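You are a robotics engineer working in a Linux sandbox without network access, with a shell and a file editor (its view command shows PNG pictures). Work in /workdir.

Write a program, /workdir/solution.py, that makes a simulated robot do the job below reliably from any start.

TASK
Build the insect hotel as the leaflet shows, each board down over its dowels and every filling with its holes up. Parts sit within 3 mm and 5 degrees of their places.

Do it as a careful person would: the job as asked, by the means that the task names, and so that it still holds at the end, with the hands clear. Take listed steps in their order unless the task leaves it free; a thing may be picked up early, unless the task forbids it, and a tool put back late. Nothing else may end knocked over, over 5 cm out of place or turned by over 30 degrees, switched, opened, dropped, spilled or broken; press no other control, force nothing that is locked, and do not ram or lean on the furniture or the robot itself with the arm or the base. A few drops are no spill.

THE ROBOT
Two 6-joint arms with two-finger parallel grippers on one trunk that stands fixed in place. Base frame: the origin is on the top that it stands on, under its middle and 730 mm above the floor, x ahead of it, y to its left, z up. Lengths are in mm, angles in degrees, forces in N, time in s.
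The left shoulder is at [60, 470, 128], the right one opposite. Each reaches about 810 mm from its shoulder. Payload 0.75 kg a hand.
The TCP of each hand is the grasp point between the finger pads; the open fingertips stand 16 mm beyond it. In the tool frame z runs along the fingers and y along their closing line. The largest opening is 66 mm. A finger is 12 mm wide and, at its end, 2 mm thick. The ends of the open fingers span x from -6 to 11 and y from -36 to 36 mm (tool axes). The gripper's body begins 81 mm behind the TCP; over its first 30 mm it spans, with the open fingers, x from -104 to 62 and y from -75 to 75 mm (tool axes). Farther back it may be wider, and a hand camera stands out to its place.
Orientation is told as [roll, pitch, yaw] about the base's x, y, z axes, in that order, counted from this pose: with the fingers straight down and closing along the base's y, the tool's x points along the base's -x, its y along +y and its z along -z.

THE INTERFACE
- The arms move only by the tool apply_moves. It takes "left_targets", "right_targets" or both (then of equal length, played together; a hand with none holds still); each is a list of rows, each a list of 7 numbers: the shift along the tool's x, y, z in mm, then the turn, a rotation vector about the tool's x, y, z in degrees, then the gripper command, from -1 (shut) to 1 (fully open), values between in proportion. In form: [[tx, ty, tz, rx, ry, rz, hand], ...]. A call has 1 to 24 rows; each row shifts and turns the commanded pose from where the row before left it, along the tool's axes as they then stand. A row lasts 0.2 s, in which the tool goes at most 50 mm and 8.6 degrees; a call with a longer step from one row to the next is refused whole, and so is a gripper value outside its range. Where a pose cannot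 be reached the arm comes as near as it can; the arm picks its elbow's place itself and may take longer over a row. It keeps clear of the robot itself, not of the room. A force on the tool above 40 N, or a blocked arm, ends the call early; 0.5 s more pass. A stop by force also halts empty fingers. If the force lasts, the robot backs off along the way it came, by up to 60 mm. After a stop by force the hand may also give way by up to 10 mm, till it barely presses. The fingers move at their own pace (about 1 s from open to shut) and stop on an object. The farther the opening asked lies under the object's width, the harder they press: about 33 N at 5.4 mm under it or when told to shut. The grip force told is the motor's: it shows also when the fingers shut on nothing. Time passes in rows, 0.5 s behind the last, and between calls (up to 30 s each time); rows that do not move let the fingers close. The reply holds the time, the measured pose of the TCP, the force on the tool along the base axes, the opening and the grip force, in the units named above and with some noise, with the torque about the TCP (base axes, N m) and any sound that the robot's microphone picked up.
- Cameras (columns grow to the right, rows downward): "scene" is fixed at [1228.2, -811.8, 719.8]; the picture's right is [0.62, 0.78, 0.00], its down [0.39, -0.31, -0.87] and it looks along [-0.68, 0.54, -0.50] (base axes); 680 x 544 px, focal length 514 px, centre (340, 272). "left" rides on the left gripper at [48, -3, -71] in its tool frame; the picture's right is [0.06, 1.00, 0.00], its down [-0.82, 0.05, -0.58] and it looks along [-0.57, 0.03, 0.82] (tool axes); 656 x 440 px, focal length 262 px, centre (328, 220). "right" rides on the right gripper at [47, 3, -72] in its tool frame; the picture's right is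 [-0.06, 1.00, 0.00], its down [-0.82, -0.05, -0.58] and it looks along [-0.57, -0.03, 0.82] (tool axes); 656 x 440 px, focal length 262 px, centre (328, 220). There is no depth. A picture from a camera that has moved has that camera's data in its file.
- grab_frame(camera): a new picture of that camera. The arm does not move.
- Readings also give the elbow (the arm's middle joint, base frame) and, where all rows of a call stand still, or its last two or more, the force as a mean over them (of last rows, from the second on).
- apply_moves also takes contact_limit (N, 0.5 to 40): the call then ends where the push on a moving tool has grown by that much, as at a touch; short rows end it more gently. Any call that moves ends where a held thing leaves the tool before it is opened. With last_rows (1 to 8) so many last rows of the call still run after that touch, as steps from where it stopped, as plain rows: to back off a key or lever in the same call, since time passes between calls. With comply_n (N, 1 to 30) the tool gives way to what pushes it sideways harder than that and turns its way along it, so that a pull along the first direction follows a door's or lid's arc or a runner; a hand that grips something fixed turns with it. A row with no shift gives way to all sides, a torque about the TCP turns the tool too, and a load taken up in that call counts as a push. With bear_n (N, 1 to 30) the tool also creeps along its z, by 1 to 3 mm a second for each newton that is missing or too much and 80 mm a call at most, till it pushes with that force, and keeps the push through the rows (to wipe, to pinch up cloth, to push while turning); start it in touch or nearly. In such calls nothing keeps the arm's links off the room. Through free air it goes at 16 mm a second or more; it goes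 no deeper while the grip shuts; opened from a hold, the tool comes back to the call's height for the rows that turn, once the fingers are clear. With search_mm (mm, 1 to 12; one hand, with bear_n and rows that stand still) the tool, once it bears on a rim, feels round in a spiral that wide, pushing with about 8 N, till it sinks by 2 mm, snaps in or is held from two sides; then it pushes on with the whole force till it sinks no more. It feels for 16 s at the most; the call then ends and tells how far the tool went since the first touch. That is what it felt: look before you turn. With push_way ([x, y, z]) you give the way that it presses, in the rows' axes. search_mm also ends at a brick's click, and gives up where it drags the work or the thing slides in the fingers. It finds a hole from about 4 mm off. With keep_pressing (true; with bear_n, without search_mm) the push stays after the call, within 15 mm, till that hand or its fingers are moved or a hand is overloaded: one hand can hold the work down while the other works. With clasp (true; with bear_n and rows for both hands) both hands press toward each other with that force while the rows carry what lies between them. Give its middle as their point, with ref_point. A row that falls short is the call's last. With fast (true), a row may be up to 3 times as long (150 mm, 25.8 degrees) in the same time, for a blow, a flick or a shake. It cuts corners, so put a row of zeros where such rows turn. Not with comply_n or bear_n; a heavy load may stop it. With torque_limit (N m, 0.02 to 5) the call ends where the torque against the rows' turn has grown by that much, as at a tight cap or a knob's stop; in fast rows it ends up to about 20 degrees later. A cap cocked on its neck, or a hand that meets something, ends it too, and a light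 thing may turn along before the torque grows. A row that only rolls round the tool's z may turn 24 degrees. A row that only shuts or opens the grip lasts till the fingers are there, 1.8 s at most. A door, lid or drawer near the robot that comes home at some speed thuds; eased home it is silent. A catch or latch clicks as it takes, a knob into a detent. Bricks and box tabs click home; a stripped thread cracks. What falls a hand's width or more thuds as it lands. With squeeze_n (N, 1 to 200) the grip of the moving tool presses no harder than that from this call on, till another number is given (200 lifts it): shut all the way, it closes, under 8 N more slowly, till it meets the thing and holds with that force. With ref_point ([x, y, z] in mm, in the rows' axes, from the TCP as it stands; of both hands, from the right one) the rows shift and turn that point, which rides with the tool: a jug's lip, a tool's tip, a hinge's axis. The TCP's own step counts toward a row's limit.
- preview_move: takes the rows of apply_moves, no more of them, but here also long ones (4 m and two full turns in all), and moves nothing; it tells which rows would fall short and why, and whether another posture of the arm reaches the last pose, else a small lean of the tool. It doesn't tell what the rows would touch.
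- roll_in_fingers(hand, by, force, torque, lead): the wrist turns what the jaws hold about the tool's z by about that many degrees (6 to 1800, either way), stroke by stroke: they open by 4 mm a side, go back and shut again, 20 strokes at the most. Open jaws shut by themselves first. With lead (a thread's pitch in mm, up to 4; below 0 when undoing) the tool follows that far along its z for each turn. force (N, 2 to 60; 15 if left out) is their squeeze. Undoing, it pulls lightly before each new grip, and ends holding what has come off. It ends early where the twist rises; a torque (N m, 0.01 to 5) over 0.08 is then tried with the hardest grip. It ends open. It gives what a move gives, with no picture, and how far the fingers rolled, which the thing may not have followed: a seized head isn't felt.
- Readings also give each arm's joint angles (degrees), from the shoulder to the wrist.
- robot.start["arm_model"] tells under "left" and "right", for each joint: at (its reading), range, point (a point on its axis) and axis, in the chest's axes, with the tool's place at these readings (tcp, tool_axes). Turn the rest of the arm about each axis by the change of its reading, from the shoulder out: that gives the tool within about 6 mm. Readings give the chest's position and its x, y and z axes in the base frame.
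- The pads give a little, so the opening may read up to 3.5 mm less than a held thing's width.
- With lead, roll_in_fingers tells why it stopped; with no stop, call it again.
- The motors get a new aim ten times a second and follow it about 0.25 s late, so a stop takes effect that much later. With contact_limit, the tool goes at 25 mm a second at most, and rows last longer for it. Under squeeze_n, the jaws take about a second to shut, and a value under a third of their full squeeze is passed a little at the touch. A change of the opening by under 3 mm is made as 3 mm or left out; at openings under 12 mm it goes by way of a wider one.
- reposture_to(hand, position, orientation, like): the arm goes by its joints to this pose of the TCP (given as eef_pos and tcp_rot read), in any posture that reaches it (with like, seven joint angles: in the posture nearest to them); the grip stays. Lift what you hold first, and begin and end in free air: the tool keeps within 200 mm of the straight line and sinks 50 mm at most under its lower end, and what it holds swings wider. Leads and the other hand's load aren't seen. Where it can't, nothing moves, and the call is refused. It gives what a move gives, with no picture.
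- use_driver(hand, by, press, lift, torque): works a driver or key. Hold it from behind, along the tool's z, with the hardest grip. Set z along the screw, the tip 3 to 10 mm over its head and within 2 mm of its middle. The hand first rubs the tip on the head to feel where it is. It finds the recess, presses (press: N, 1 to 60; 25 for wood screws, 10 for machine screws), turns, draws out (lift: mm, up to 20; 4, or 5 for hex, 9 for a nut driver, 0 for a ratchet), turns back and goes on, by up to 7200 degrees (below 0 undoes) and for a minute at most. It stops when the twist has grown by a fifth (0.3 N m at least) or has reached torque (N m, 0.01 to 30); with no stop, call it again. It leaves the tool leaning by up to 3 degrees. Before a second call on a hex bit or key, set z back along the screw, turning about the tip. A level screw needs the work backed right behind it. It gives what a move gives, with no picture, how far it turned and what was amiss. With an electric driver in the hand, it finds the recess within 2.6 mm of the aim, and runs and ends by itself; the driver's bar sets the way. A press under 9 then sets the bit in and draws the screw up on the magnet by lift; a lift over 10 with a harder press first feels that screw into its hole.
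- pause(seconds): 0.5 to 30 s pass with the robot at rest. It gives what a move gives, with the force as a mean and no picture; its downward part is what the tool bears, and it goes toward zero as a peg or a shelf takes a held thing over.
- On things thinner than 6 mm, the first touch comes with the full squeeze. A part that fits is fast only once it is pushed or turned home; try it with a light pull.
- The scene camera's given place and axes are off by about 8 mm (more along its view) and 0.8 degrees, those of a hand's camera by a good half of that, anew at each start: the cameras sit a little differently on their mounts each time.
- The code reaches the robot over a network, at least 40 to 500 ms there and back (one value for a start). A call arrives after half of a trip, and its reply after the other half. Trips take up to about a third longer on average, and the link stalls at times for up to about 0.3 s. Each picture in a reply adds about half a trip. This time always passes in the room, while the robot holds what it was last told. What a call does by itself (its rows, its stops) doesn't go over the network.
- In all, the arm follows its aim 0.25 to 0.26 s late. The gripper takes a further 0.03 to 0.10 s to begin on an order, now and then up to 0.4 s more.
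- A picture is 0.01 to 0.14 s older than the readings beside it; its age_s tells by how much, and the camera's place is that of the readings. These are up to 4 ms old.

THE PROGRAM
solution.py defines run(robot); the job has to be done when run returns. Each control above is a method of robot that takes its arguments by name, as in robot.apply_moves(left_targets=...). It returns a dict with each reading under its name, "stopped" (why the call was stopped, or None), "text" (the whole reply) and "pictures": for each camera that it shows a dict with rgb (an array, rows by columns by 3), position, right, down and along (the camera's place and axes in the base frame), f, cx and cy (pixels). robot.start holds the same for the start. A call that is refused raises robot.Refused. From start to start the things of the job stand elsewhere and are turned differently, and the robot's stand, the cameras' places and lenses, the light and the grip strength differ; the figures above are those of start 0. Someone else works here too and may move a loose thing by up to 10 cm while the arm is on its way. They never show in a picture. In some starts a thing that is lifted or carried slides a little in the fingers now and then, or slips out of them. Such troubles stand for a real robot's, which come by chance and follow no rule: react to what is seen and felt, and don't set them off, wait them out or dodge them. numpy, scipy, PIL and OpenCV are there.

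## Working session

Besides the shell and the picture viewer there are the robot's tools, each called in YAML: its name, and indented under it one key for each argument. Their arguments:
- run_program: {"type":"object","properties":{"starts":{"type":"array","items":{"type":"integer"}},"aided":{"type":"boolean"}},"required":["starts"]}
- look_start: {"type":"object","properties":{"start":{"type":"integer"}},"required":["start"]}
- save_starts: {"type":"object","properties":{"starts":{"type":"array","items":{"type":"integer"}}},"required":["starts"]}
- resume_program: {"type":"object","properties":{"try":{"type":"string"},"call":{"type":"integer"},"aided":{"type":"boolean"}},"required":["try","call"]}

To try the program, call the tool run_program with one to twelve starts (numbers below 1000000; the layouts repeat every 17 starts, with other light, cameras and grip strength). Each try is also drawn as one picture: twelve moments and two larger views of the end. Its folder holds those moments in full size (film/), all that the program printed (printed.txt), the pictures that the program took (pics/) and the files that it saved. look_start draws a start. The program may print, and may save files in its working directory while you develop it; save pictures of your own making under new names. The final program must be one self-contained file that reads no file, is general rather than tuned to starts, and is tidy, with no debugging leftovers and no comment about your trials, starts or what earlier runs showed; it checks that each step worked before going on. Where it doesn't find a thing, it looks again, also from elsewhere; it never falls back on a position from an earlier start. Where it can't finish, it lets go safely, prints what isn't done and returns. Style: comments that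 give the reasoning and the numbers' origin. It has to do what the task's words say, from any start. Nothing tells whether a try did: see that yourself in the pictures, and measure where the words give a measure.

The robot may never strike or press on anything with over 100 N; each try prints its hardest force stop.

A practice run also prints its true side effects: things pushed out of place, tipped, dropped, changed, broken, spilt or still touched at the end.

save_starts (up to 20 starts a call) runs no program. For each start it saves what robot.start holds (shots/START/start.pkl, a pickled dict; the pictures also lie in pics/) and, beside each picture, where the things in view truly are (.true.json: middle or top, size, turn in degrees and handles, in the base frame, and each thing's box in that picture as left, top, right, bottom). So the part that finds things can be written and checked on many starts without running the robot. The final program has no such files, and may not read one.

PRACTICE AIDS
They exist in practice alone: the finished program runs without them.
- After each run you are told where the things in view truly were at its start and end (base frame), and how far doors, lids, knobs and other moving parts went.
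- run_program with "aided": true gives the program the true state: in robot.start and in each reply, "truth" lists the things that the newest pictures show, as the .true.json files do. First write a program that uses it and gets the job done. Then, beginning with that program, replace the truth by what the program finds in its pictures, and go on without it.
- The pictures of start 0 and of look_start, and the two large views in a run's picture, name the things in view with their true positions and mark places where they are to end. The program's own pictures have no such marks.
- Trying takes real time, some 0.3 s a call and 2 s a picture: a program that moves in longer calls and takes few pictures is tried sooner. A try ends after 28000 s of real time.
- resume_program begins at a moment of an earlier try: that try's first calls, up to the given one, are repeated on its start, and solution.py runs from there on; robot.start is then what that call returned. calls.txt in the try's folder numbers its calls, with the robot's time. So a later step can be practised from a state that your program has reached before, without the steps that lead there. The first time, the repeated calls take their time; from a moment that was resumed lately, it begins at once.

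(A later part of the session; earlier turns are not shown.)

View /workdir/w/v.png

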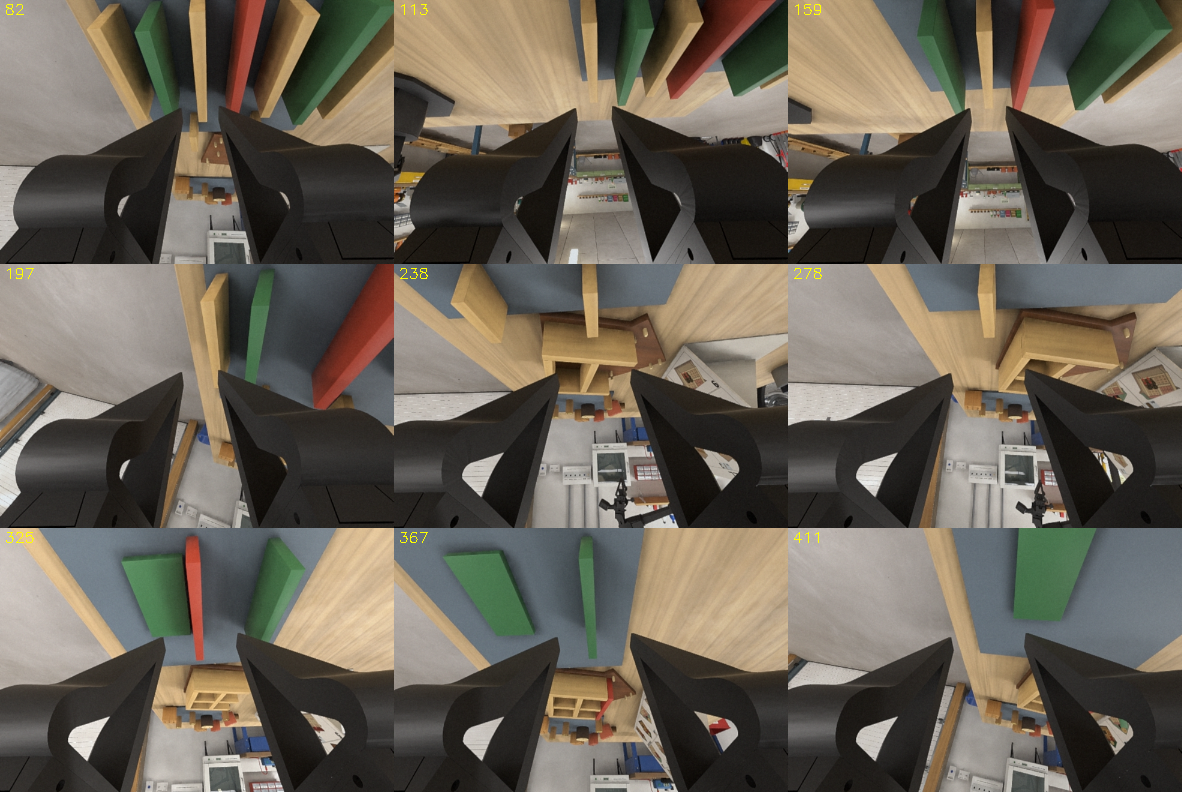

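```bash
cd /workdir && wc -l src/*.py && cat src/10_geom.py src/20_arm.py
```

```text
    99 src/10_geom.py
    60 src/20_arm.py
   296 src/30_vision.py
   169 src/35_parts.py
   393 src/40_find.py
   128 src/45_sift.py
   280 src/50_move.py
   246 src/55_plan.py
   954 src/60_job.py
  2625 total
import functools
import itertools
import math
from collections import Counter, namedtuple

import cv2
import numpy as np
from scipy.optimize import least_squares
from scipy.sparse import csr_matrix
from scipy.sparse.csgraph import dijkstra
from scipy.spatial import ConvexHull, KDTree
from scipy.spatial.transform import Rotation

# ---------------------------------------------------------------------------------------------
# Poses are 4 x 4 matrices; lengths are in mm and angles in degrees.
# ---------------------------------------------------------------------------------------------

X, Y, Z = np.eye(3)
inv = np.linalg.inv
norm = np.linalg.norm


class Trouble(Exception):
    """A step did not work."""


# The latter two arise where a fit or a plan has nothing to go by.
SETBACKS = (Trouble, ValueError, IndexError)


def rot(axes, angles):
    """Turns about these axes, each taken as the turns before have left it."""
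    R = np.eye(3)
    for axis, angle in zip(axes.upper(), np.atleast_1d(angles)):
        c, s = math.cos(math.radians(angle)), math.sin(math.radians(angle))
        R = R @ {'X': ((1, 0, 0), (0, c, -s), (0, s, c)), 'Y': ((c, 0, s), (0, 1, 0), (-s, 0, c)),
                 'Z': ((c, -s, 0), (s, c, 0), (0, 0, 1))}[axis]
    return R


def turn(vector):
    return Rotation.from_rotvec(np.asarray(vector, float), degrees=True).as_matrix()


def turn_of(R):
    return Rotation.from_matrix(R[:3, :3]).as_rotvec(degrees=True)


def pose(p=(0, 0, 0), R=np.eye(3)):
    T = np.eye(4)
    T[:3, :3], T[:3, 3] = R, p
    return T


def flat(x, y, yaw, z=0.0):
    return pose((x, y, z), rot('z', yaw))


def place(T, points):
    return np.asarray(points, float) @ T[:3, :3].T + T[:3, 3]


def shifted(T, step):
    return pose(step) @ T


def twisted(T, twist, about=None):
    """T shifted by twist[:3] and turned by twist[3:] about a point, all in base axes."""
    about = T[:3, 3] if about is None else about
    R = turn(twist[3:])
    return pose(about + twist[:3] + R @ (T[:3, 3] - about), R @ T[:3, :3])


def twist_to(A, B):
    return np.r_[B[:3, 3] - A[:3, 3], turn_of(B[:3, :3] @ A[:3, :3].T)]


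def bearing(v):
    return np.degrees(np.arctan2(v[1], v[0]))


def wrap(angle, period=360.0):
    return (angle + period / 2) % period - period / 2


def unit(v):
    v = np.asarray(v, float)
    return v / np.maximum(norm(v, axis=-1, keepdims=True), 1e-9)


def nudged(T, twist):
    """T moved by a twist in its own axes."""
    return T @ pose(twist[:3], turn(twist[3:]))


def offset(A, B):
    """The twist in A's axes that takes A to B."""
    move = inv(A) @ B
    return np.r_[move[:3, 3], turn_of(move)]


# ---------------------------------------------------------------------------------------------
# The arms' geometry
# ---------------------------------------------------------------------------------------------

SHOULDER = {'left': np.array([60.0, 470, 128]), 'right': np.array([60.0, -470, 128])}
# Link lengths, as in robot.start["arm_model"]; the upper arm is cranked by 60 mm.
UPPER, FORE, HAND = np.hypot(300, 60), 300.0, 199.8
CRANK = np.degrees(np.arctan2(60, 300))
# Joint ranges, less a margin. Elbow and wrist also keep away from being stretched straight,
# and with the elbow folded by 148 degrees or more the hand may meet the arm's own foot.
LOWEST = np.array([-150, -85, 27, -150, 14, -165])
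HIGHEST = np.array([150, 66, 145, 150, 120, 165])
DOWN = np.diag([-1.0, 1, -1])
MOUNT = {'left': pose((47.4, -2.7, -71.1), rot('ZXZ', (-93.45, 35.06, 180))),
         'right': pose((47.7, 2.8, -72.2), rot('ZXZ', (-86.55, 35.06, 180)))}
WIDE = 66.0
TIP = np.array([3.4, 0, 16.7])      # the middle between the fingertips, in the tool's frame


def limb(side, q):
    """Elbow, wrist and tool pose at these joint angles."""
    R = rot('ZY', (q[0], q[1] + CRANK))
    elbow = SHOULDER[side] + UPPER * R[:, 2]
    R = rot('ZY', (q[0], q[1] + q[2]))
    wrist = elbow + FORE * R[:, 2]
    R = R @ rot('ZYZ', q[3:])
    return elbow, wrist, pose(wrist + HAND * R[:, 2], R)


def outreach(q):
    """How far the wrist is from the waist's axis; near that axis the waist would have to spin round."""
    return UPPER * np.sin(np.radians(q[..., 1] + CRANK)) + FORE * np.sin(np.radians(q[..., 1] + q[..., 2]))


def joints(side, T):
    """Joint angles for one or many tool poses, elbow up; a pose out of reach gives the stretched arm."""
    x, y, z = np.moveaxis(T[..., :3, 3] - HAND * T[..., :3, 2] - SHOULDER[side], -1, 0)
    d = np.clip(np.sqrt(x * x + y * y + z * z), 50, UPPER + FORE - 0.1)
    waist, drop = np.arctan2(y, x), np.arctan2(np.hypot(x, y), z)
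    upper = drop - np.arccos((UPPER**2 + d * d - FORE**2) / (2 * UPPER * d))
    fore = drop + np.arccos((FORE**2 + d * d - UPPER**2) / (2 * FORE * d))
    # The rows of the tool's rotation, taken into the forearm's frame.
    a, b, c = np.moveaxis(T[..., :3, :3], (-2, -1), (0, 1))
    a, b = np.cos(waist) * a + np.sin(waist) * b, np.cos(waist) * b - np.sin(waist) * a
    a, c = np.cos(fore) * a - np.sin(fore) * c, np.sin(fore) * a + np.cos(fore) * c
    q = [waist, upper, fore - upper, np.arctan2(b[2], a[2]), np.arctan2(np.hypot(a[2], b[2]), c[2]), np.arctan2(c[1], -c[0])]
    return np.degrees(np.stack(q, -1)) + CRANK * np.array([0, -1, 1, 0, 0, 0])


def tool(tip, heading, tilt=0.0, roll=0.0):
    """The tool pose with its fingertips at tip, closing across the heading and leaning to it by tilt."""
    R = rot('ZXY', (heading, roll, 180 - tilt))
    return pose(tip - R @ TIP, R)


def camera_pose(picture):
    axes = np.array([picture['right'], picture['down'], picture['along']], float).T
    return pose(picture['position'], Rotation.from_matrix(axes).as_matrix())
```

```bash
cd /workdir && cat src/55_plan.py
```

```text
# ---------------------------------------------------------------------------------------------
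# Planning. The arms reach the whole bench only with the hand leaning outward, so a part may have to
# be put down and taken anew on its way, and the hotel is drawn towards the arm that works on it.
# ---------------------------------------------------------------------------------------------

def let_go_height(kind):
    """The fingers have no room in a cell, so a filling is let go when it is at least this far in."""
    return 0 if kind in BOARDS else 28 if kind == 'log' else 22


class Grips:
    """The ways to pinch a kind of part: tool poses T in its frame, with widths, depths and costs.

    Those that can put it into the hotel have a family; within one they differ only by the part's symmetry.
    """

    def __init__(self, kind):
        size, rows, families = SIZES[kind], [], {}
        frames = [rot('Z', yaw) for yaw in range(0, 360, 15 if kind in ROUND else 90)]
        for R in frames + ([] if kind in ROUND else [rot('X', 90), rot('X', -90)]):
            length, width, height = size if kind in ROUND else abs(size @ R).round(1)
            if width > WIDE - 1.5:
                continue
            middle = pose(size[2] / 2 * Z, R)
            spots = (0, 20 - length / 2, length / 2 - 20) if length > 100 else (0,)
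            for tilt, x in itertools.product(range(-180, 180, 10), spots):
                way = rot('Y', -tilt) @ -Z
                inside = 0.5 / max(abs(way[0]) / (length + 2 * x * np.sign(way[0])), abs(way[2]) / height)
                # On a board that lies flat, the fingertips go nearly down to the ground.
                for depth in {min(depth, inside + 3 * abs(way).max()**4) for depth in (14, 27)}:
                    tip = x * X - way * (inside - depth)
                    if kind in ROUND:
                        tip[0] = 3 * way[0]     # past the axis, or the fingers would squeeze it out
                    rows.append((middle @ tool(tip, 0, tilt), width, depth, 10 + 0.4 * norm(tip), -1))
            if R[2, 2] > 0.5 and (kind not in BOARDS or width == THICK):
                for tilt, x, depth, cost in self.pinches(kind, length):
                    tip = np.array([x + (kind in ROUND) * tilt / 15, 0, height / 2 - depth])
                    family = families.setdefault((width, tilt, cost), len(families))
                    rows.append((middle @ tool(tip, 0, tilt), width, depth, 0.3 * abs(tilt - 20) + cost, family))
        self.T, self.width, self.depth, self.cost, self.family = map(np.array, zip(*rows))

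    @staticmethod
    def pinches(kind, length):
        """How to pinch a part's top: with what tilt, how far from its middle, how deep, and at what cost."""
        for tilt in range(0, 46, 5):
            if kind in BOARDS:
                # So near to its end that the camera sees that end down to its foot.
                near = min(min(34, 40 - tilt / 3) - length / 2, 0)
                yield from [(tilt, near, 15, 0), (tilt, near - 10, 15, 8), (tilt, near - 4, 9, 12)]
            else:
                yield from [(tilt, 0, 10, 0)] + [(tilt, -12, 10, 14)] * bool(kind not in ROUND and length > 30)


GRIPS = {kind: Grips(kind) for kind in SIZES}
# At the end of its reach the hand may come at a part a little askew: the closing fingers square it.
SKEWS = np.array([0, 5, -5, 10, -10, 15, -15, 21, -21])
SKEWED = np.array([twisted(np.eye(4), np.r_[0, 0, 0, skew, 0, 0], TIP) for skew in SKEWS])


def open_for(width):
    """The boards stand close together; the leaflet's thin card is known least well."""
    return min(WIDE, width + (11 if width == THICK else 16 if width > THICK else 40))


def way_out(T):
    """The direction, as near to straight up as may be, in which fingers at this pose slide off what is between them."""
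    way = Z - 2 * abs(T[2, 1]) * T[:3, 2]
    return unit(way - (way @ T[:3, 1]) * T[:3, 1])


def put_strain(arm, kind, T, slack=0):
    """The strain of lowering a part into the hotel, for the tool poses at which it would sit."""
    return np.maximum(*(arm.strain(shifted(T, lift * Z), slack) for lift in (let_go_height(kind), 70)))


def rest_costs(arm, rest, hold):
    """The cost of putting a part down, for poses of the part and of the tool. The more upright it is, the better."""
    return 2 * arm.strain(shifted(hold, 5 * Z), -3) + 30 * (1 - rest[..., 2, 2])


@functools.cache
def fitting_grips(n):
    """The grips with which the hand has room among the earlier parts when it puts in the nth."""
    (kind, goal), grips = GOALS[n], GRIPS[GOALS[n][0]]
    earlier = [Thing(hotel_shape([Thing(SHAPES[kind], T) for kind, T in GOALS[:n]]), np.eye(4))]
    hands = shifted(goal, let_go_height(kind) * Z) @ grips.T
    return [g for g in np.flatnonzero(grips.family >= 0)
            if depth_in(earlier, place(hands[g], hand_points(grips.width[g] + 10))).max() < -2]


def put_costs(arm, n, hotel, things):
    """The cost of putting in the nth part by each grip, with the hotel at this pose among these things."""
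    (kind, goal), fit = GOALS[n], fitting_grips(n)
    hands, costs = hotel @ goal @ GRIPS[kind].T, np.full(len(GRIPS[kind].T), np.inf)
    costs[fit] = put_strain(arm, kind, hands[fit])
    tall = [thing for thing in things if thing.kind not in SIZES and thing.kind != 'mat']
    for g in np.flatnonzero(np.isfinite(costs)):
        room = arm.clearance(arm.joints_for(shifted(hands[g], let_go_height(kind) * Z)), tall, WIDE)
        costs[g] += np.inf if room < 8 else max(20 - room, 0)
    return costs


# An arm takes a part by a grip, with a skew, and puts it at T: in the hotel if this is its last move.
Move = namedtuple('Move', 'arm part cost grip skew T last')


class Planner:
    """Finds a part's way to its goal, by way of some resting poses if need be."""

    def __init__(self, arm, part, goal, at_goal, rests, things, jitter):
        self.arm, self.part, self.goal, self.rests, self.things = arm, part, goal, rests, things
        self.grips = grips = GRIPS[part.kind]
        self.costs = grips.cost + jitter(len(grips.cost))
        self.twins = np.where(grips.family[:, None] == grips.family, at_goal, np.inf).argmin(1)
        at_rest = np.full((len(rests), len(grips.T)), np.inf)
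        for costs, rest in zip(at_rest, rests):
            level = (abs(grips.T[:, :3, 1] @ rest[2, :3]) < 0.1) & (grips.T[:, :3, 2] @ rest[2, :3] < 0.1)
            costs[level] = rest_costs(arm, rest, rest @ grips.T[level]) + self.costs[level]
        at_rest += jitter(len(at_rest))[:, None]
        # Working back from the goal: the cost of going on from each resting pose and grip, with so many moves to come.
        self.onward = [np.where(grips.family[self.twins] == grips.family, at_goal[self.twins], np.inf)[None]]
        for _ in range(3):
            self.onward.append(at_rest + (at_rest + self.onward[-1].min(0, initial=np.inf)).min(1)[:, None])
        self.known = {}

    def room(self, T, g):
        return self.arm.clearance(self.arm.joints_for(T), self.things, open_for(self.grips.width[g]))

    def leads_on(self, rest, g, moves):
        if not np.isfinite(self.onward[moves][rest, g]) or self.room(self.rests[rest] @ self.grips.T[g], g) < 2:
            return False
        if (rest, moves) not in self.known:
            self.known[rest, moves] = self.cheapest(self.rests[rest], moves - 1)
        return self.known[rest, moves] is not None

    def cheapest(self, T, moves):
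        """The best move from this pose after which so many more are needed, or None."""
        grips, best, part = self.grips, None, Thing(self.part.shape, T)
        picks = (T @ grips.T)[:, None] @ SKEWED
        # Fingers that close at a slant have to lever the part off the bench.
        totals = (self.arm.strain(picks) + 1.5 * abs(SKEWS) + 40 * abs(picks[..., 2, 1]) + 1000 * moves
                  + (self.costs + self.onward[moves].min(0, initial=np.inf))[:, None])
        # Askew, one finger reaches less deep than the other.
        totals[np.outer(grips.width / 2, np.tan(np.radians(abs(SKEWS)))) > grips.depth[:, None] - 5] = np.inf
        # A few points of the hand weed out most grips that have no room.
        g, k = np.nonzero(np.isfinite(totals))
        coarse = FINGER[::13]
        few = np.reshape([both_fingers(coarse, open_for(width)) for width in grips.width[g]], (len(g), 2 * len(coarse), 3))
        few = few @ np.swapaxes(picks[g, k, :3, :3], 1, 2) + picks[g, k, None, :3, 3]
        depths = depth_in(self.things + [part], few.reshape(-1, 3), 1).reshape(few.shape[:2])
        totals[g, k] += np.where(depths.max(1) > 0, np.inf, 0)
        for g, k in zip(*np.unravel_index(np.argsort(totals, None)[:500], totals.shape)):
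            limit = best.cost if best else np.inf
            if totals[g, k] >= limit:
                break
            fingers = place(picks[g, k], np.concatenate(both_fingers(FINGER, open_for(grips.width[g]))))
            if depth_in([part], fingers).max() > -min(2, (WIDE - grips.width[g]) / 3):
                continue
            room = self.room(picks[g, k], g)
            for out in (12, 28, 50) if room > 1.2 else ():
                room = min(room, self.room(self.arm.above(picks[g, k], out, way_out(T @ grips.T[g])), g))
            cost = totals[g, k] + 5 * max(6 - room, 0)
            if room > 1.2 and cost < limit:
                if moves == 0:
                    best = Move(self.arm, self.part, cost, g, k, self.goal @ grips.T[self.twins[g]] @ inv(grips.T[g]), True)
                for rest in np.argsort(self.onward[moves][:, g])[:12] if moves else ():
                    if self.leads_on(rest, g, moves):
                        best = Move(self.arm, self.part, cost, g, k, self.rests[rest], False)
                        break
        return best

    def first_move(self):
        return next(filter(None, (self.cheapest(self.part.T, moves) for moves in range(4))), None)


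class Floor:
    """The bench from above: how far each point is from the things and from the bench's edge."""

    def __init__(self, centre, bench, things, overhang):
        self.plan = Plan(centre, 640, 5)
        taken = np.zeros(self.plan.xy.shape[:2], np.uint8)
        for thing in things:
            for solid in thing.shape.solids:
                self.paint(taken, place(thing.T, solid.points))
        for shoulder in SHOULDER.values():
            self.paint(taken, circle(110, 16, shoulder[:2]))
        top = self.paint(np.zeros_like(taken), bench)
        self.room = np.minimum(self.distance(1 - taken), self.distance(top) - self.distance(1 - top) + overhang)

    def paint(self, image, points):
        return cv2.fillConvexPoly(image, cv2.convexHull(self.plan.cells(points).round().astype(np.int32)), 1)

    def distance(self, mask):
        return self.plan.cell * cv2.distanceTransform(mask, cv2.DIST_L2, 5) - self.plan.cell / 2

    def routes(self, T, outline, turning):
        """The poses to which an outline at T can be dragged, the cost of getting there, and each one's forerunner.

        The floor's centre is the point that it turns about. The grid has steps of 10 mm, which cost 10,
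        and of 7.5 degrees, whose cost is given.
        """
        centre, steps, yaws = self.plan.corner + 640, np.arange(-36, 37), np.arange(48) * 7.5
        rim = np.array([p for a, b in zip(outline, np.roll(outline, 1, 0)) for p, _ in strokes(a, b, 10)] + list(outline))
        turned = np.array([twisted(T, np.r_[0, 0, 0, 0, 0, yaw], np.r_[centre, 0]) for yaw in yaws])
        room = np.full((48, 73, 73), np.inf)
        for layer, P in zip(room, turned):
            for column, row in self.plan.cells(place(P, np.c_[rim, 0 * rim[:, 0]])).round().astype(int):
                np.minimum(layer, self.room[row - 72:row + 73:2, column - 72:column + 73:2], out=layer)
        free = np.pad(room[:, 1:-1, 1:-1] >= min(5, room[0, 36, 36]), ((0, 0), (1, 1), (1, 1)))
        number, nodes = np.cumsum(free).reshape(free.shape) - 1, np.argwhere(free)
        toll, links = 1 + (np.maximum(25 - room[free], 0) / 6)**2, []
        for step in itertools.product((-1, 0, 1), repeat=3):
            other = tuple(((nodes + step) % free.shape).T)
            here = np.flatnonzero(free[other])
            links.append((norm(np.multiply(step, (turning, 10, 10))) * toll[number[other][here]], here, number[other][here]))
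        lengths, sources, ends = map(np.concatenate, zip(*links))
        cost, before = dijkstra(csr_matrix((lengths, (sources, ends)), (len(nodes),) * 2),
                                indices=number[0, 36, 36], return_predecessors=True)
        poses = turned[nodes[:, 0]]
        poses[:, :2, 3] += 10 * steps[nodes[:, :0:-1]]
        return poses, cost + 10 * toll, before


def hotel_handles(built):
    """Where the hotel can be held for dragging, as (tool pose, width, cost): by two dowels or by a wall."""
    handles = []
    for a, b in itertools.permutations(bare_dowels(built), 2):
        if norm(a - b) < 51:
            for tilt in range(0, 56, 5):
                tip = np.r_[(a + b) / 2 + tilt / 30 * unit(b - a)[::-1] * [1, -1], THICK + 2 + tilt / 12]
                handles.append((tool(tip, bearing(b - a) - 90, tilt), norm(a - b) + 6))
    for part in built[:len(WALLS)]:
        length, _, height = SIZES[part.kind]
        for x, heading, tilt in itertools.product((-0.28, 0, 0.28) if length > 100 else (0,), (0, 180), range(0, 46, 5)):
            handles.append((part.T @ tool(np.array([x * length, 0, height - 15]), heading, tilt), THICK))
    hotel = [Thing(hotel_shape(built), np.eye(4))]
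    return [(T, width, 0.1 * norm(T[:2, 3] - MIDDLE[:2]) - 10 * T[2, 2] + 500 * (width != THICK)) for T, width in handles
            if depth_in(hotel, place(T, hand_points(open_for(width)))).max() < -1.6]


def leaflet_handles():
    """The card is pinched by its faces, at its top edge."""
    return [(pose(R=rot('Y', -30)) @ tool(np.array([-1.5, y, 277]), heading, tilt), 3.0, 0.2 * abs(y) + 0.2 * abs(tilt))
            for y in range(-180, 181, 30) for heading in (90, -90) for tilt in range(-30, 46, 15)]
```

```bash
cd /workdir && cat src/50_move.py
```

```text
# ---------------------------------------------------------------------------------------------
# Moving an arm
# ---------------------------------------------------------------------------------------------

# Friction lets each joint trail its command by about this many degrees, whichever way it turns.
PLAY = np.array([0.22, 1.25, 0.55, 0.35, 0.45, 0.3])
# How stiff the joints are, in N mm a degree.
STIFFNESS = np.array([750, 3200, 3000, 200, 600, 200])
# The gripper's body as the task describes it, and the post in the middle of the robot.
OUTLINE = rectangle(166, 150) - [21, 0]
BODY = np.array([(*p, z) for a, b in zip(OUTLINE, np.roll(OUTLINE, 1, 0)) for p, _ in strokes(a, b, 9) for z in (-81, -111)]
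                + grid(np.linspace(-104, 62, 9), np.linspace(-75, 75, 9), -81))
CORNERS = np.array(grid((-104, 62), (-75, 75), -81) + grid((-1.4, 8.3), (0,), 16.7))
POST = Thing(Shape([prism(circle(52, 8), 0, 110, 'finger'), prism(circle(25, 8), 0, 900, 'finger', step=300)]), np.eye(4))


def finger_cloud():
    """Points all over a finger: its blade tapers from the carriage to the tip."""
    tip, root = np.array(FINGER_HULLS[0])[[0, 1, 3, 2]], np.array(FINGER_HULLS[0])[[4, 5, 7, 6]]
    rings = [tip + k * (root - tip) for k in (0, 0.08, 0.17, 0.28, 0.4, 0.55, 0.7, 0.85, 1)]
    carriage = [(x, y, z) for x in (-24, 0, 23) for y in (5, 20, 34) for z in (-50, -68)] + [(23, 28, -40)]
    return np.concatenate(rings + [(r + np.roll(r, 1, 0)) / 2 for r in rings] + [carriage])


FINGER = finger_cloud()


def hand_points(gap):
    return np.concatenate([BODY, *both_fingers(FINGER, gap)])


class Arm:
    """One arm, moved in true coordinates: its readings are corrected by what its camera saw."""

    def __init__(self, robot, side):
        self.robot, self.side = robot, side
        self.offsets = np.zeros(6)          # true joint angles minus read ones
        self.mount = MOUNT[side].copy()     # true place of the camera on the tool
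        self.fingers = None                 # the fit of the fingers that this place rests on
        self.balance = np.zeros(3)          # this camera's colour cast
        self.way = np.zeros(6)              # the way in which each joint turned last
        self.gap = WIDE                     # commanded opening
        self.held = None                    # the thing in the fingers, posed in the tool's frame
        self.read(robot.start)
        self.aim = self.q.copy()            # commanded joint angles
        self.told_mount = inv(self.T) @ camera_pose(robot.start['pictures'][side])

    def read(self, reply):
        # The pose is told ten times as finely as the joint angles, so they are derived from it.
        R = rot('ZYX', reply[self.side + '_tcp_rot'][::-1]) @ DOWN
        self.q = joints(self.side, pose(reply[self.side + '_eef_pos'], R))
        self.opening = reply[self.side + '_opening']
        self.force = np.array(reply[self.side + '_ft_force'])

    # --- What the arm can do ---

    def pose_at(self, q):
        return limb(self.side, q + self.offsets)[2]

    def joints_for(self, T):
        return joints(self.side, T) - self.offsets

    @property
    def T(self):
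        return self.pose_at(self.q)

    def heading(self, point):
        return bearing(np.asarray(point)[:2] - SHOULDER[self.side][:2])

    def strain(self, T, slack=0):
        """How awkward one or many tool poses are; infinite beyond a joint's range or under the bench top."""
        q = self.joints_for(T)
        low = (T[..., 2, :3] @ CORNERS.T).min(-1) + T[..., 2, 3]
        fine = ((LOWEST - slack < q) & (q < HIGHEST + slack)).all(-1) & (low > 1 - 2 * slack) & (outreach(q) > 110 - 4 * slack)
        stretched = np.maximum(LOWEST + 14 - q, 0)[..., [2, 4]].sum(-1)
        return np.where(fine, stretched + 0.04 * abs(q[..., [3, 5]]).sum(-1), np.inf)

    def reaches(self, T, slack=0):
        return np.isfinite(self.strain(T, slack))

    def clearances(self, q, things, gap=None, load=False):
        """How far hand, links and, if asked, the held thing are from the bench and from each of the things."""
        elbow, wrist, T = limb(self.side, q + self.offsets)
        points = hand_points(self.gap or self.opening if gap is None else gap)
        if load and self.held:
            points = np.r_[points, place(self.held.T, self.held.shape.edges[::3, 0])]
        points = place(T, points)
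        # The links as balls. The upper arm runs straight up to its crank, 60 mm behind the elbow.
        crank = SHOULDER[self.side] + 300 * rot('ZY', (q + self.offsets)[:2])[:, 2]
        balls = np.concatenate([np.linspace(SHOULDER[self.side], crank, 12)[3:], np.linspace(elbow, wrist, 8),
                                np.linspace(wrist, T[:3, 3], 5)[1:2]])
        radii = np.array([28] * 7 + [45, 50, 58, 45] + [35] * 5 + [42, 42])
        depths = [max(depth_in([thing], points).max(), (depth_in([thing], balls, 90) + radii).max()) for thing in things]
        return np.r_[points[:, 2].min(), np.negative(depths)]

    def clearance(self, q, things, gap=None, load=False):
        return self.clearances(q, things, gap, load).min()

    # --- Moves ---

    def send(self, aims, **options):
        """Commands these joint angles one after the other."""
        rows, here = [], limb(self.side, self.aim)[2]
        for aim in aims:
            size = twist_to(here, limb(self.side, aim)[2])
            # A row may go 50 mm and 8.6 degrees.
            parts = int(max(norm(size[:3]) / 44, norm(size[3:]) / 7.5, abs(aim - self.aim).max() / 9)) + 1
            for q in np.linspace(self.aim, aim, parts + 1)[1:]:
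                there = limb(self.side, q)[2]
                rows.append([*map(float, offset(here, there)), float(2 * self.gap / WIDE - 1)])
                here = there
            self.aim = np.array(aim)
        for first in range(0, len(rows), 24):
            try:
                reply = self.robot.apply_moves(**{self.side + '_targets': rows[first:first + 24]}, **options)
                self.read(reply)
                stopped = reply['stopped'] or ('out of reach' if 'out of reach' in reply['text'] else None)
            except self.robot.Refused as refusal:
                stopped = f'refused: {refusal}'
            if stopped:
                self.way, self.aim = np.zeros(6), self.q.copy()
                raise Trouble(f'the {self.side} arm stopped: {stopped}')

    def follow(self, path, rest=1, tie=1.0, push=None):
        """Leads the joints along a path, commanding each ahead by its play and by what a push needs.

        Rows are relative, so in free air this share of the miss at the end is taken to be the command's.
        """
        aims, last = [], self.q
        for q in path:
            self.way = np.where(abs(q - last) > 0.02, np.sign(q - last), self.way)
            if not aims and tie and abs(last + PLAY * self.way - self.aim).max() > 0.1:
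                aims.append(last + PLAY * self.way)
            aims.append(q + PLAY * self.way + (0 if push is None else self.bend(q, push)))
            last = q
        self.send(aims + aims[-1:] * rest)
        self.aim = self.aim + tie * (self.q + PLAY * self.way - self.aim)

    def levers(self, q):
        """How far each joint moves the fingertips, in mm a degree."""
        return np.array([place(self.pose_at(q + 0.1 * e), TIP) - place(self.pose_at(q), TIP) for e in np.eye(6)]) / 0.1

    def bend(self, q, force):
        """How far the joints give way when the tool pushes with this force."""
        return np.degrees(self.levers(q)) @ force / STIFFNESS

    def veer(self, shift):
        """A joint step for a small shift sideways. It spares shoulder and elbow, whose play would lift the hand."""
        return np.linalg.pinv(self.levers(self.q)[:, :2].T * [1, 0, 0, 1, 1, 0]) @ shift[:2]

    def line(self, A, B, step):
        twist = twist_to(A, B)
        n = int(max(norm(twist[:3]) / step, norm(twist[3:]) / (step / 5))) + 1
        return [self.joints_for(twisted(A, twist * (i + 1) / n)) for i in range(n)]

    def swing(self, a, b):
        twist = twist_to(self.pose_at(a), self.pose_at(b))
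        n = int(max(norm(twist[:3]) / 36, norm(twist[3:]) / 6.3, abs(b - a).max() / 8)) + 1
        return list(np.linspace(a, b, n + 1)[1:])

    def slide(self, T, step=12.0, **options):
        """Goes straight to a pose."""
        if not self.reaches(T, 8):
            raise Trouble(f'the {self.side} arm does not reach')
        self.follow(self.line(self.T, T, step), **options)

    def ascent(self, T, height, way=Z):
        """Joint angles for lifting the tool; where the reach ends, the whole arm turns up about its shoulder."""
        path = [self.joints_for(T)]
        for step in np.outer(np.linspace(0, height, int(height / 15) + 2)[1:], way):
            if self.reaches(shifted(T, step), 4):
                path.append(self.joints_for(shifted(T, step)))
            else:
                short = T[2, 3] + step[2] - self.pose_at(path[-1])[2, 3]
                path.append(path[-1] - np.eye(6)[1] * np.degrees(short / norm((T[:3, 3] - SHOULDER[self.side])[:2])))
        return path[1:]

    def above(self, T, height, way=Z):
        return self.pose_at(self.ascent(T, height, way)[-1])

    def rise(self, height, way=Z):
        self.follow(self.ascent(self.T, height, way))

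    def raised(self, q, angle):
        """The whole arm turned up about its shoulder, but with the wrist kept away from the waist's axis."""
        up = q - angle * np.eye(6)[1]
        out = max(min(outreach(q), 150) - outreach(up), 0) * rot('Z', q[0] + self.offsets[0]) @ X
        return np.clip(np.r_[self.joints_for(shifted(self.pose_at(up), out))[:3], q[3:]], LOWEST - 8, HIGHEST + 8)

    def travel(self, T, things, rest=2):
        """Swings to a pose, with the arm raised on the way by as much as it takes to stay clear; else by a detour."""
        a, b, random = self.q, self.joints_for(T), np.random.default_rng(0)
        start, end = (self.clearances(q, things, load=True) for q in (a, b))
        margins = np.minimum(start, end) - 1
        ways = [[]] + [[self.raised(a, lift), self.raised(b, lift)] for lift in (4, 8, 14, 22, 32, 45, 60)]
        detours = a + random.random((60, 6)) * (b - a) + random.normal((0, -10, -10, 0, 0, 0), 15, (60, 6))
        least, best = [np.inf] * 3, None
        for stops in ways + [[q] for q in np.clip(detours, LOWEST, HIGHEST) if outreach(q) > 130]:
            if least[1 if len(stops) == 1 else 2] == 0:
                break
            path = [q for u, v in itertools.pairwise([a, *stops, b]) for q in self.swing(u, v)]
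            rooms = np.min([self.clearances(q, things, load=True) for q in path], 0)
            # What the path lacks of a bare, a fair and an ample berth; no thing needs more than it has at the ends.
            lacks = [max((np.minimum(margins, berth) - rooms).max(), 0) for berth in (3, 10, 25)]
            if lacks < least:
                least, best = lacks, path
        if least[0] > 3 or end.min() < -6:
            raise Trouble(f'no clear way for the {self.side} arm')
        self.follow(best, rest)

    def settle(self, T, within, tries):
        """Comes to rest exactly at a pose, with every joint's play taken up for going on downward.

        As on a machine tool, each try backs off and comes in alike, so the last miss can be taken off.
        A small miss is as much chance as bias, and only half of it is.
        """
        goal = self.joints_for(T)
        going = self.joints_for(shifted(T, -10 * Z)) - goal
        way = np.where(abs(going) > 0.05, np.sign(going), np.where(self.way == 0, 1, self.way))
        back = way * (0.15 + 0.35 * PLAY)
        for attempt in range(tries):
            if self.miss(T) < within and (self.way == way).all():
                break
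            self.follow([goal - back, goal - back, goal - back / 2, goal], rest=2, tie=0.5 if attempt else 0.8)

    def miss(self, T):
        """How far the held thing's foot, or else the fingertips, are from where T puts them; height counts less."""
        points = place(self.held.T, self.held.shape.foot) if self.held else TIP[None]
        return norm((place(self.T, points) - place(T, points)) * [1, 1, 0.25], axis=1).max()

    def sink(self, depth, firmness=0):
        """Goes straight down from a settled pose for as long as the tool follows; tells whether it got there."""
        start, lead, force = self.T, self.aim - self.q, self.force[2]
        for down in np.linspace(0, depth, math.ceil(depth / 4) + 1)[1:]:
            aim = self.joints_for(shifted(start, -down * Z)) + lead
            self.send([(self.aim + aim) / 2, aim, aim])
            # In free air the height scatters by 1 mm and the force by 1.5 N; a board swings in the fingers at 8 N.
            if max(self.T[2, 3] - (start[2, 3] - down), self.force[2] - force) > 4.5 + firmness:
                return False
        return True

    def relax(self):
        """Takes the strain out of the arm, so that it does not spring when it lets go."""
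        self.send([self.q])
        self.way = np.zeros(6)

    def grip(self, gap, **options):
        self.gap = gap
        self.send([self.aim], **options)

    # --- Pictures ---

    def snap(self):
        """A picture, and the joint readings that go with it."""
        picture = self.robot.grab_frame(camera=self.side)['pictures'][self.side]
        self.q = joints(self.side, camera_pose(picture) @ inv(self.told_mount))
        return picture, self.q, self.opening

    def view(self, picture, q, opening):
        T = self.pose_at(q)
        view = View(picture, T @ self.mount, self.balance)
        for hull in FINGER_HULLS:
            for points in both_fingers(hull, opening):
                view.hide(place(T, points))
        return view

    def look(self):
        return self.view(*self.snap())

    def vantage(self, target, distance, things, swing=0, tilt=0, spin=0):
        """The pose nearest to the wish from which the target shows just above the fingertips."""
        wishes = itertools.product((0, 8, 16, 24, 32, 40), (1, 0.6, 0.2), (1, 1.25, 1.6, 2))
        for more, part, times in sorted(wishes, key=lambda w: w[0] + 30 * (1 - w[1]) + 60 * (w[2] - 1)):
            R = rot('ZYZ', (self.heading(target) + part * swing, 180 - tilt - more, spin))
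            T = pose(target - R @ place(self.mount, times * distance * unit((0, -0.25, 1))), R)
            if self.reaches(T, -4) and self.clearance(self.joints_for(T), things, load=True) > 25:
                return T
        return None
```

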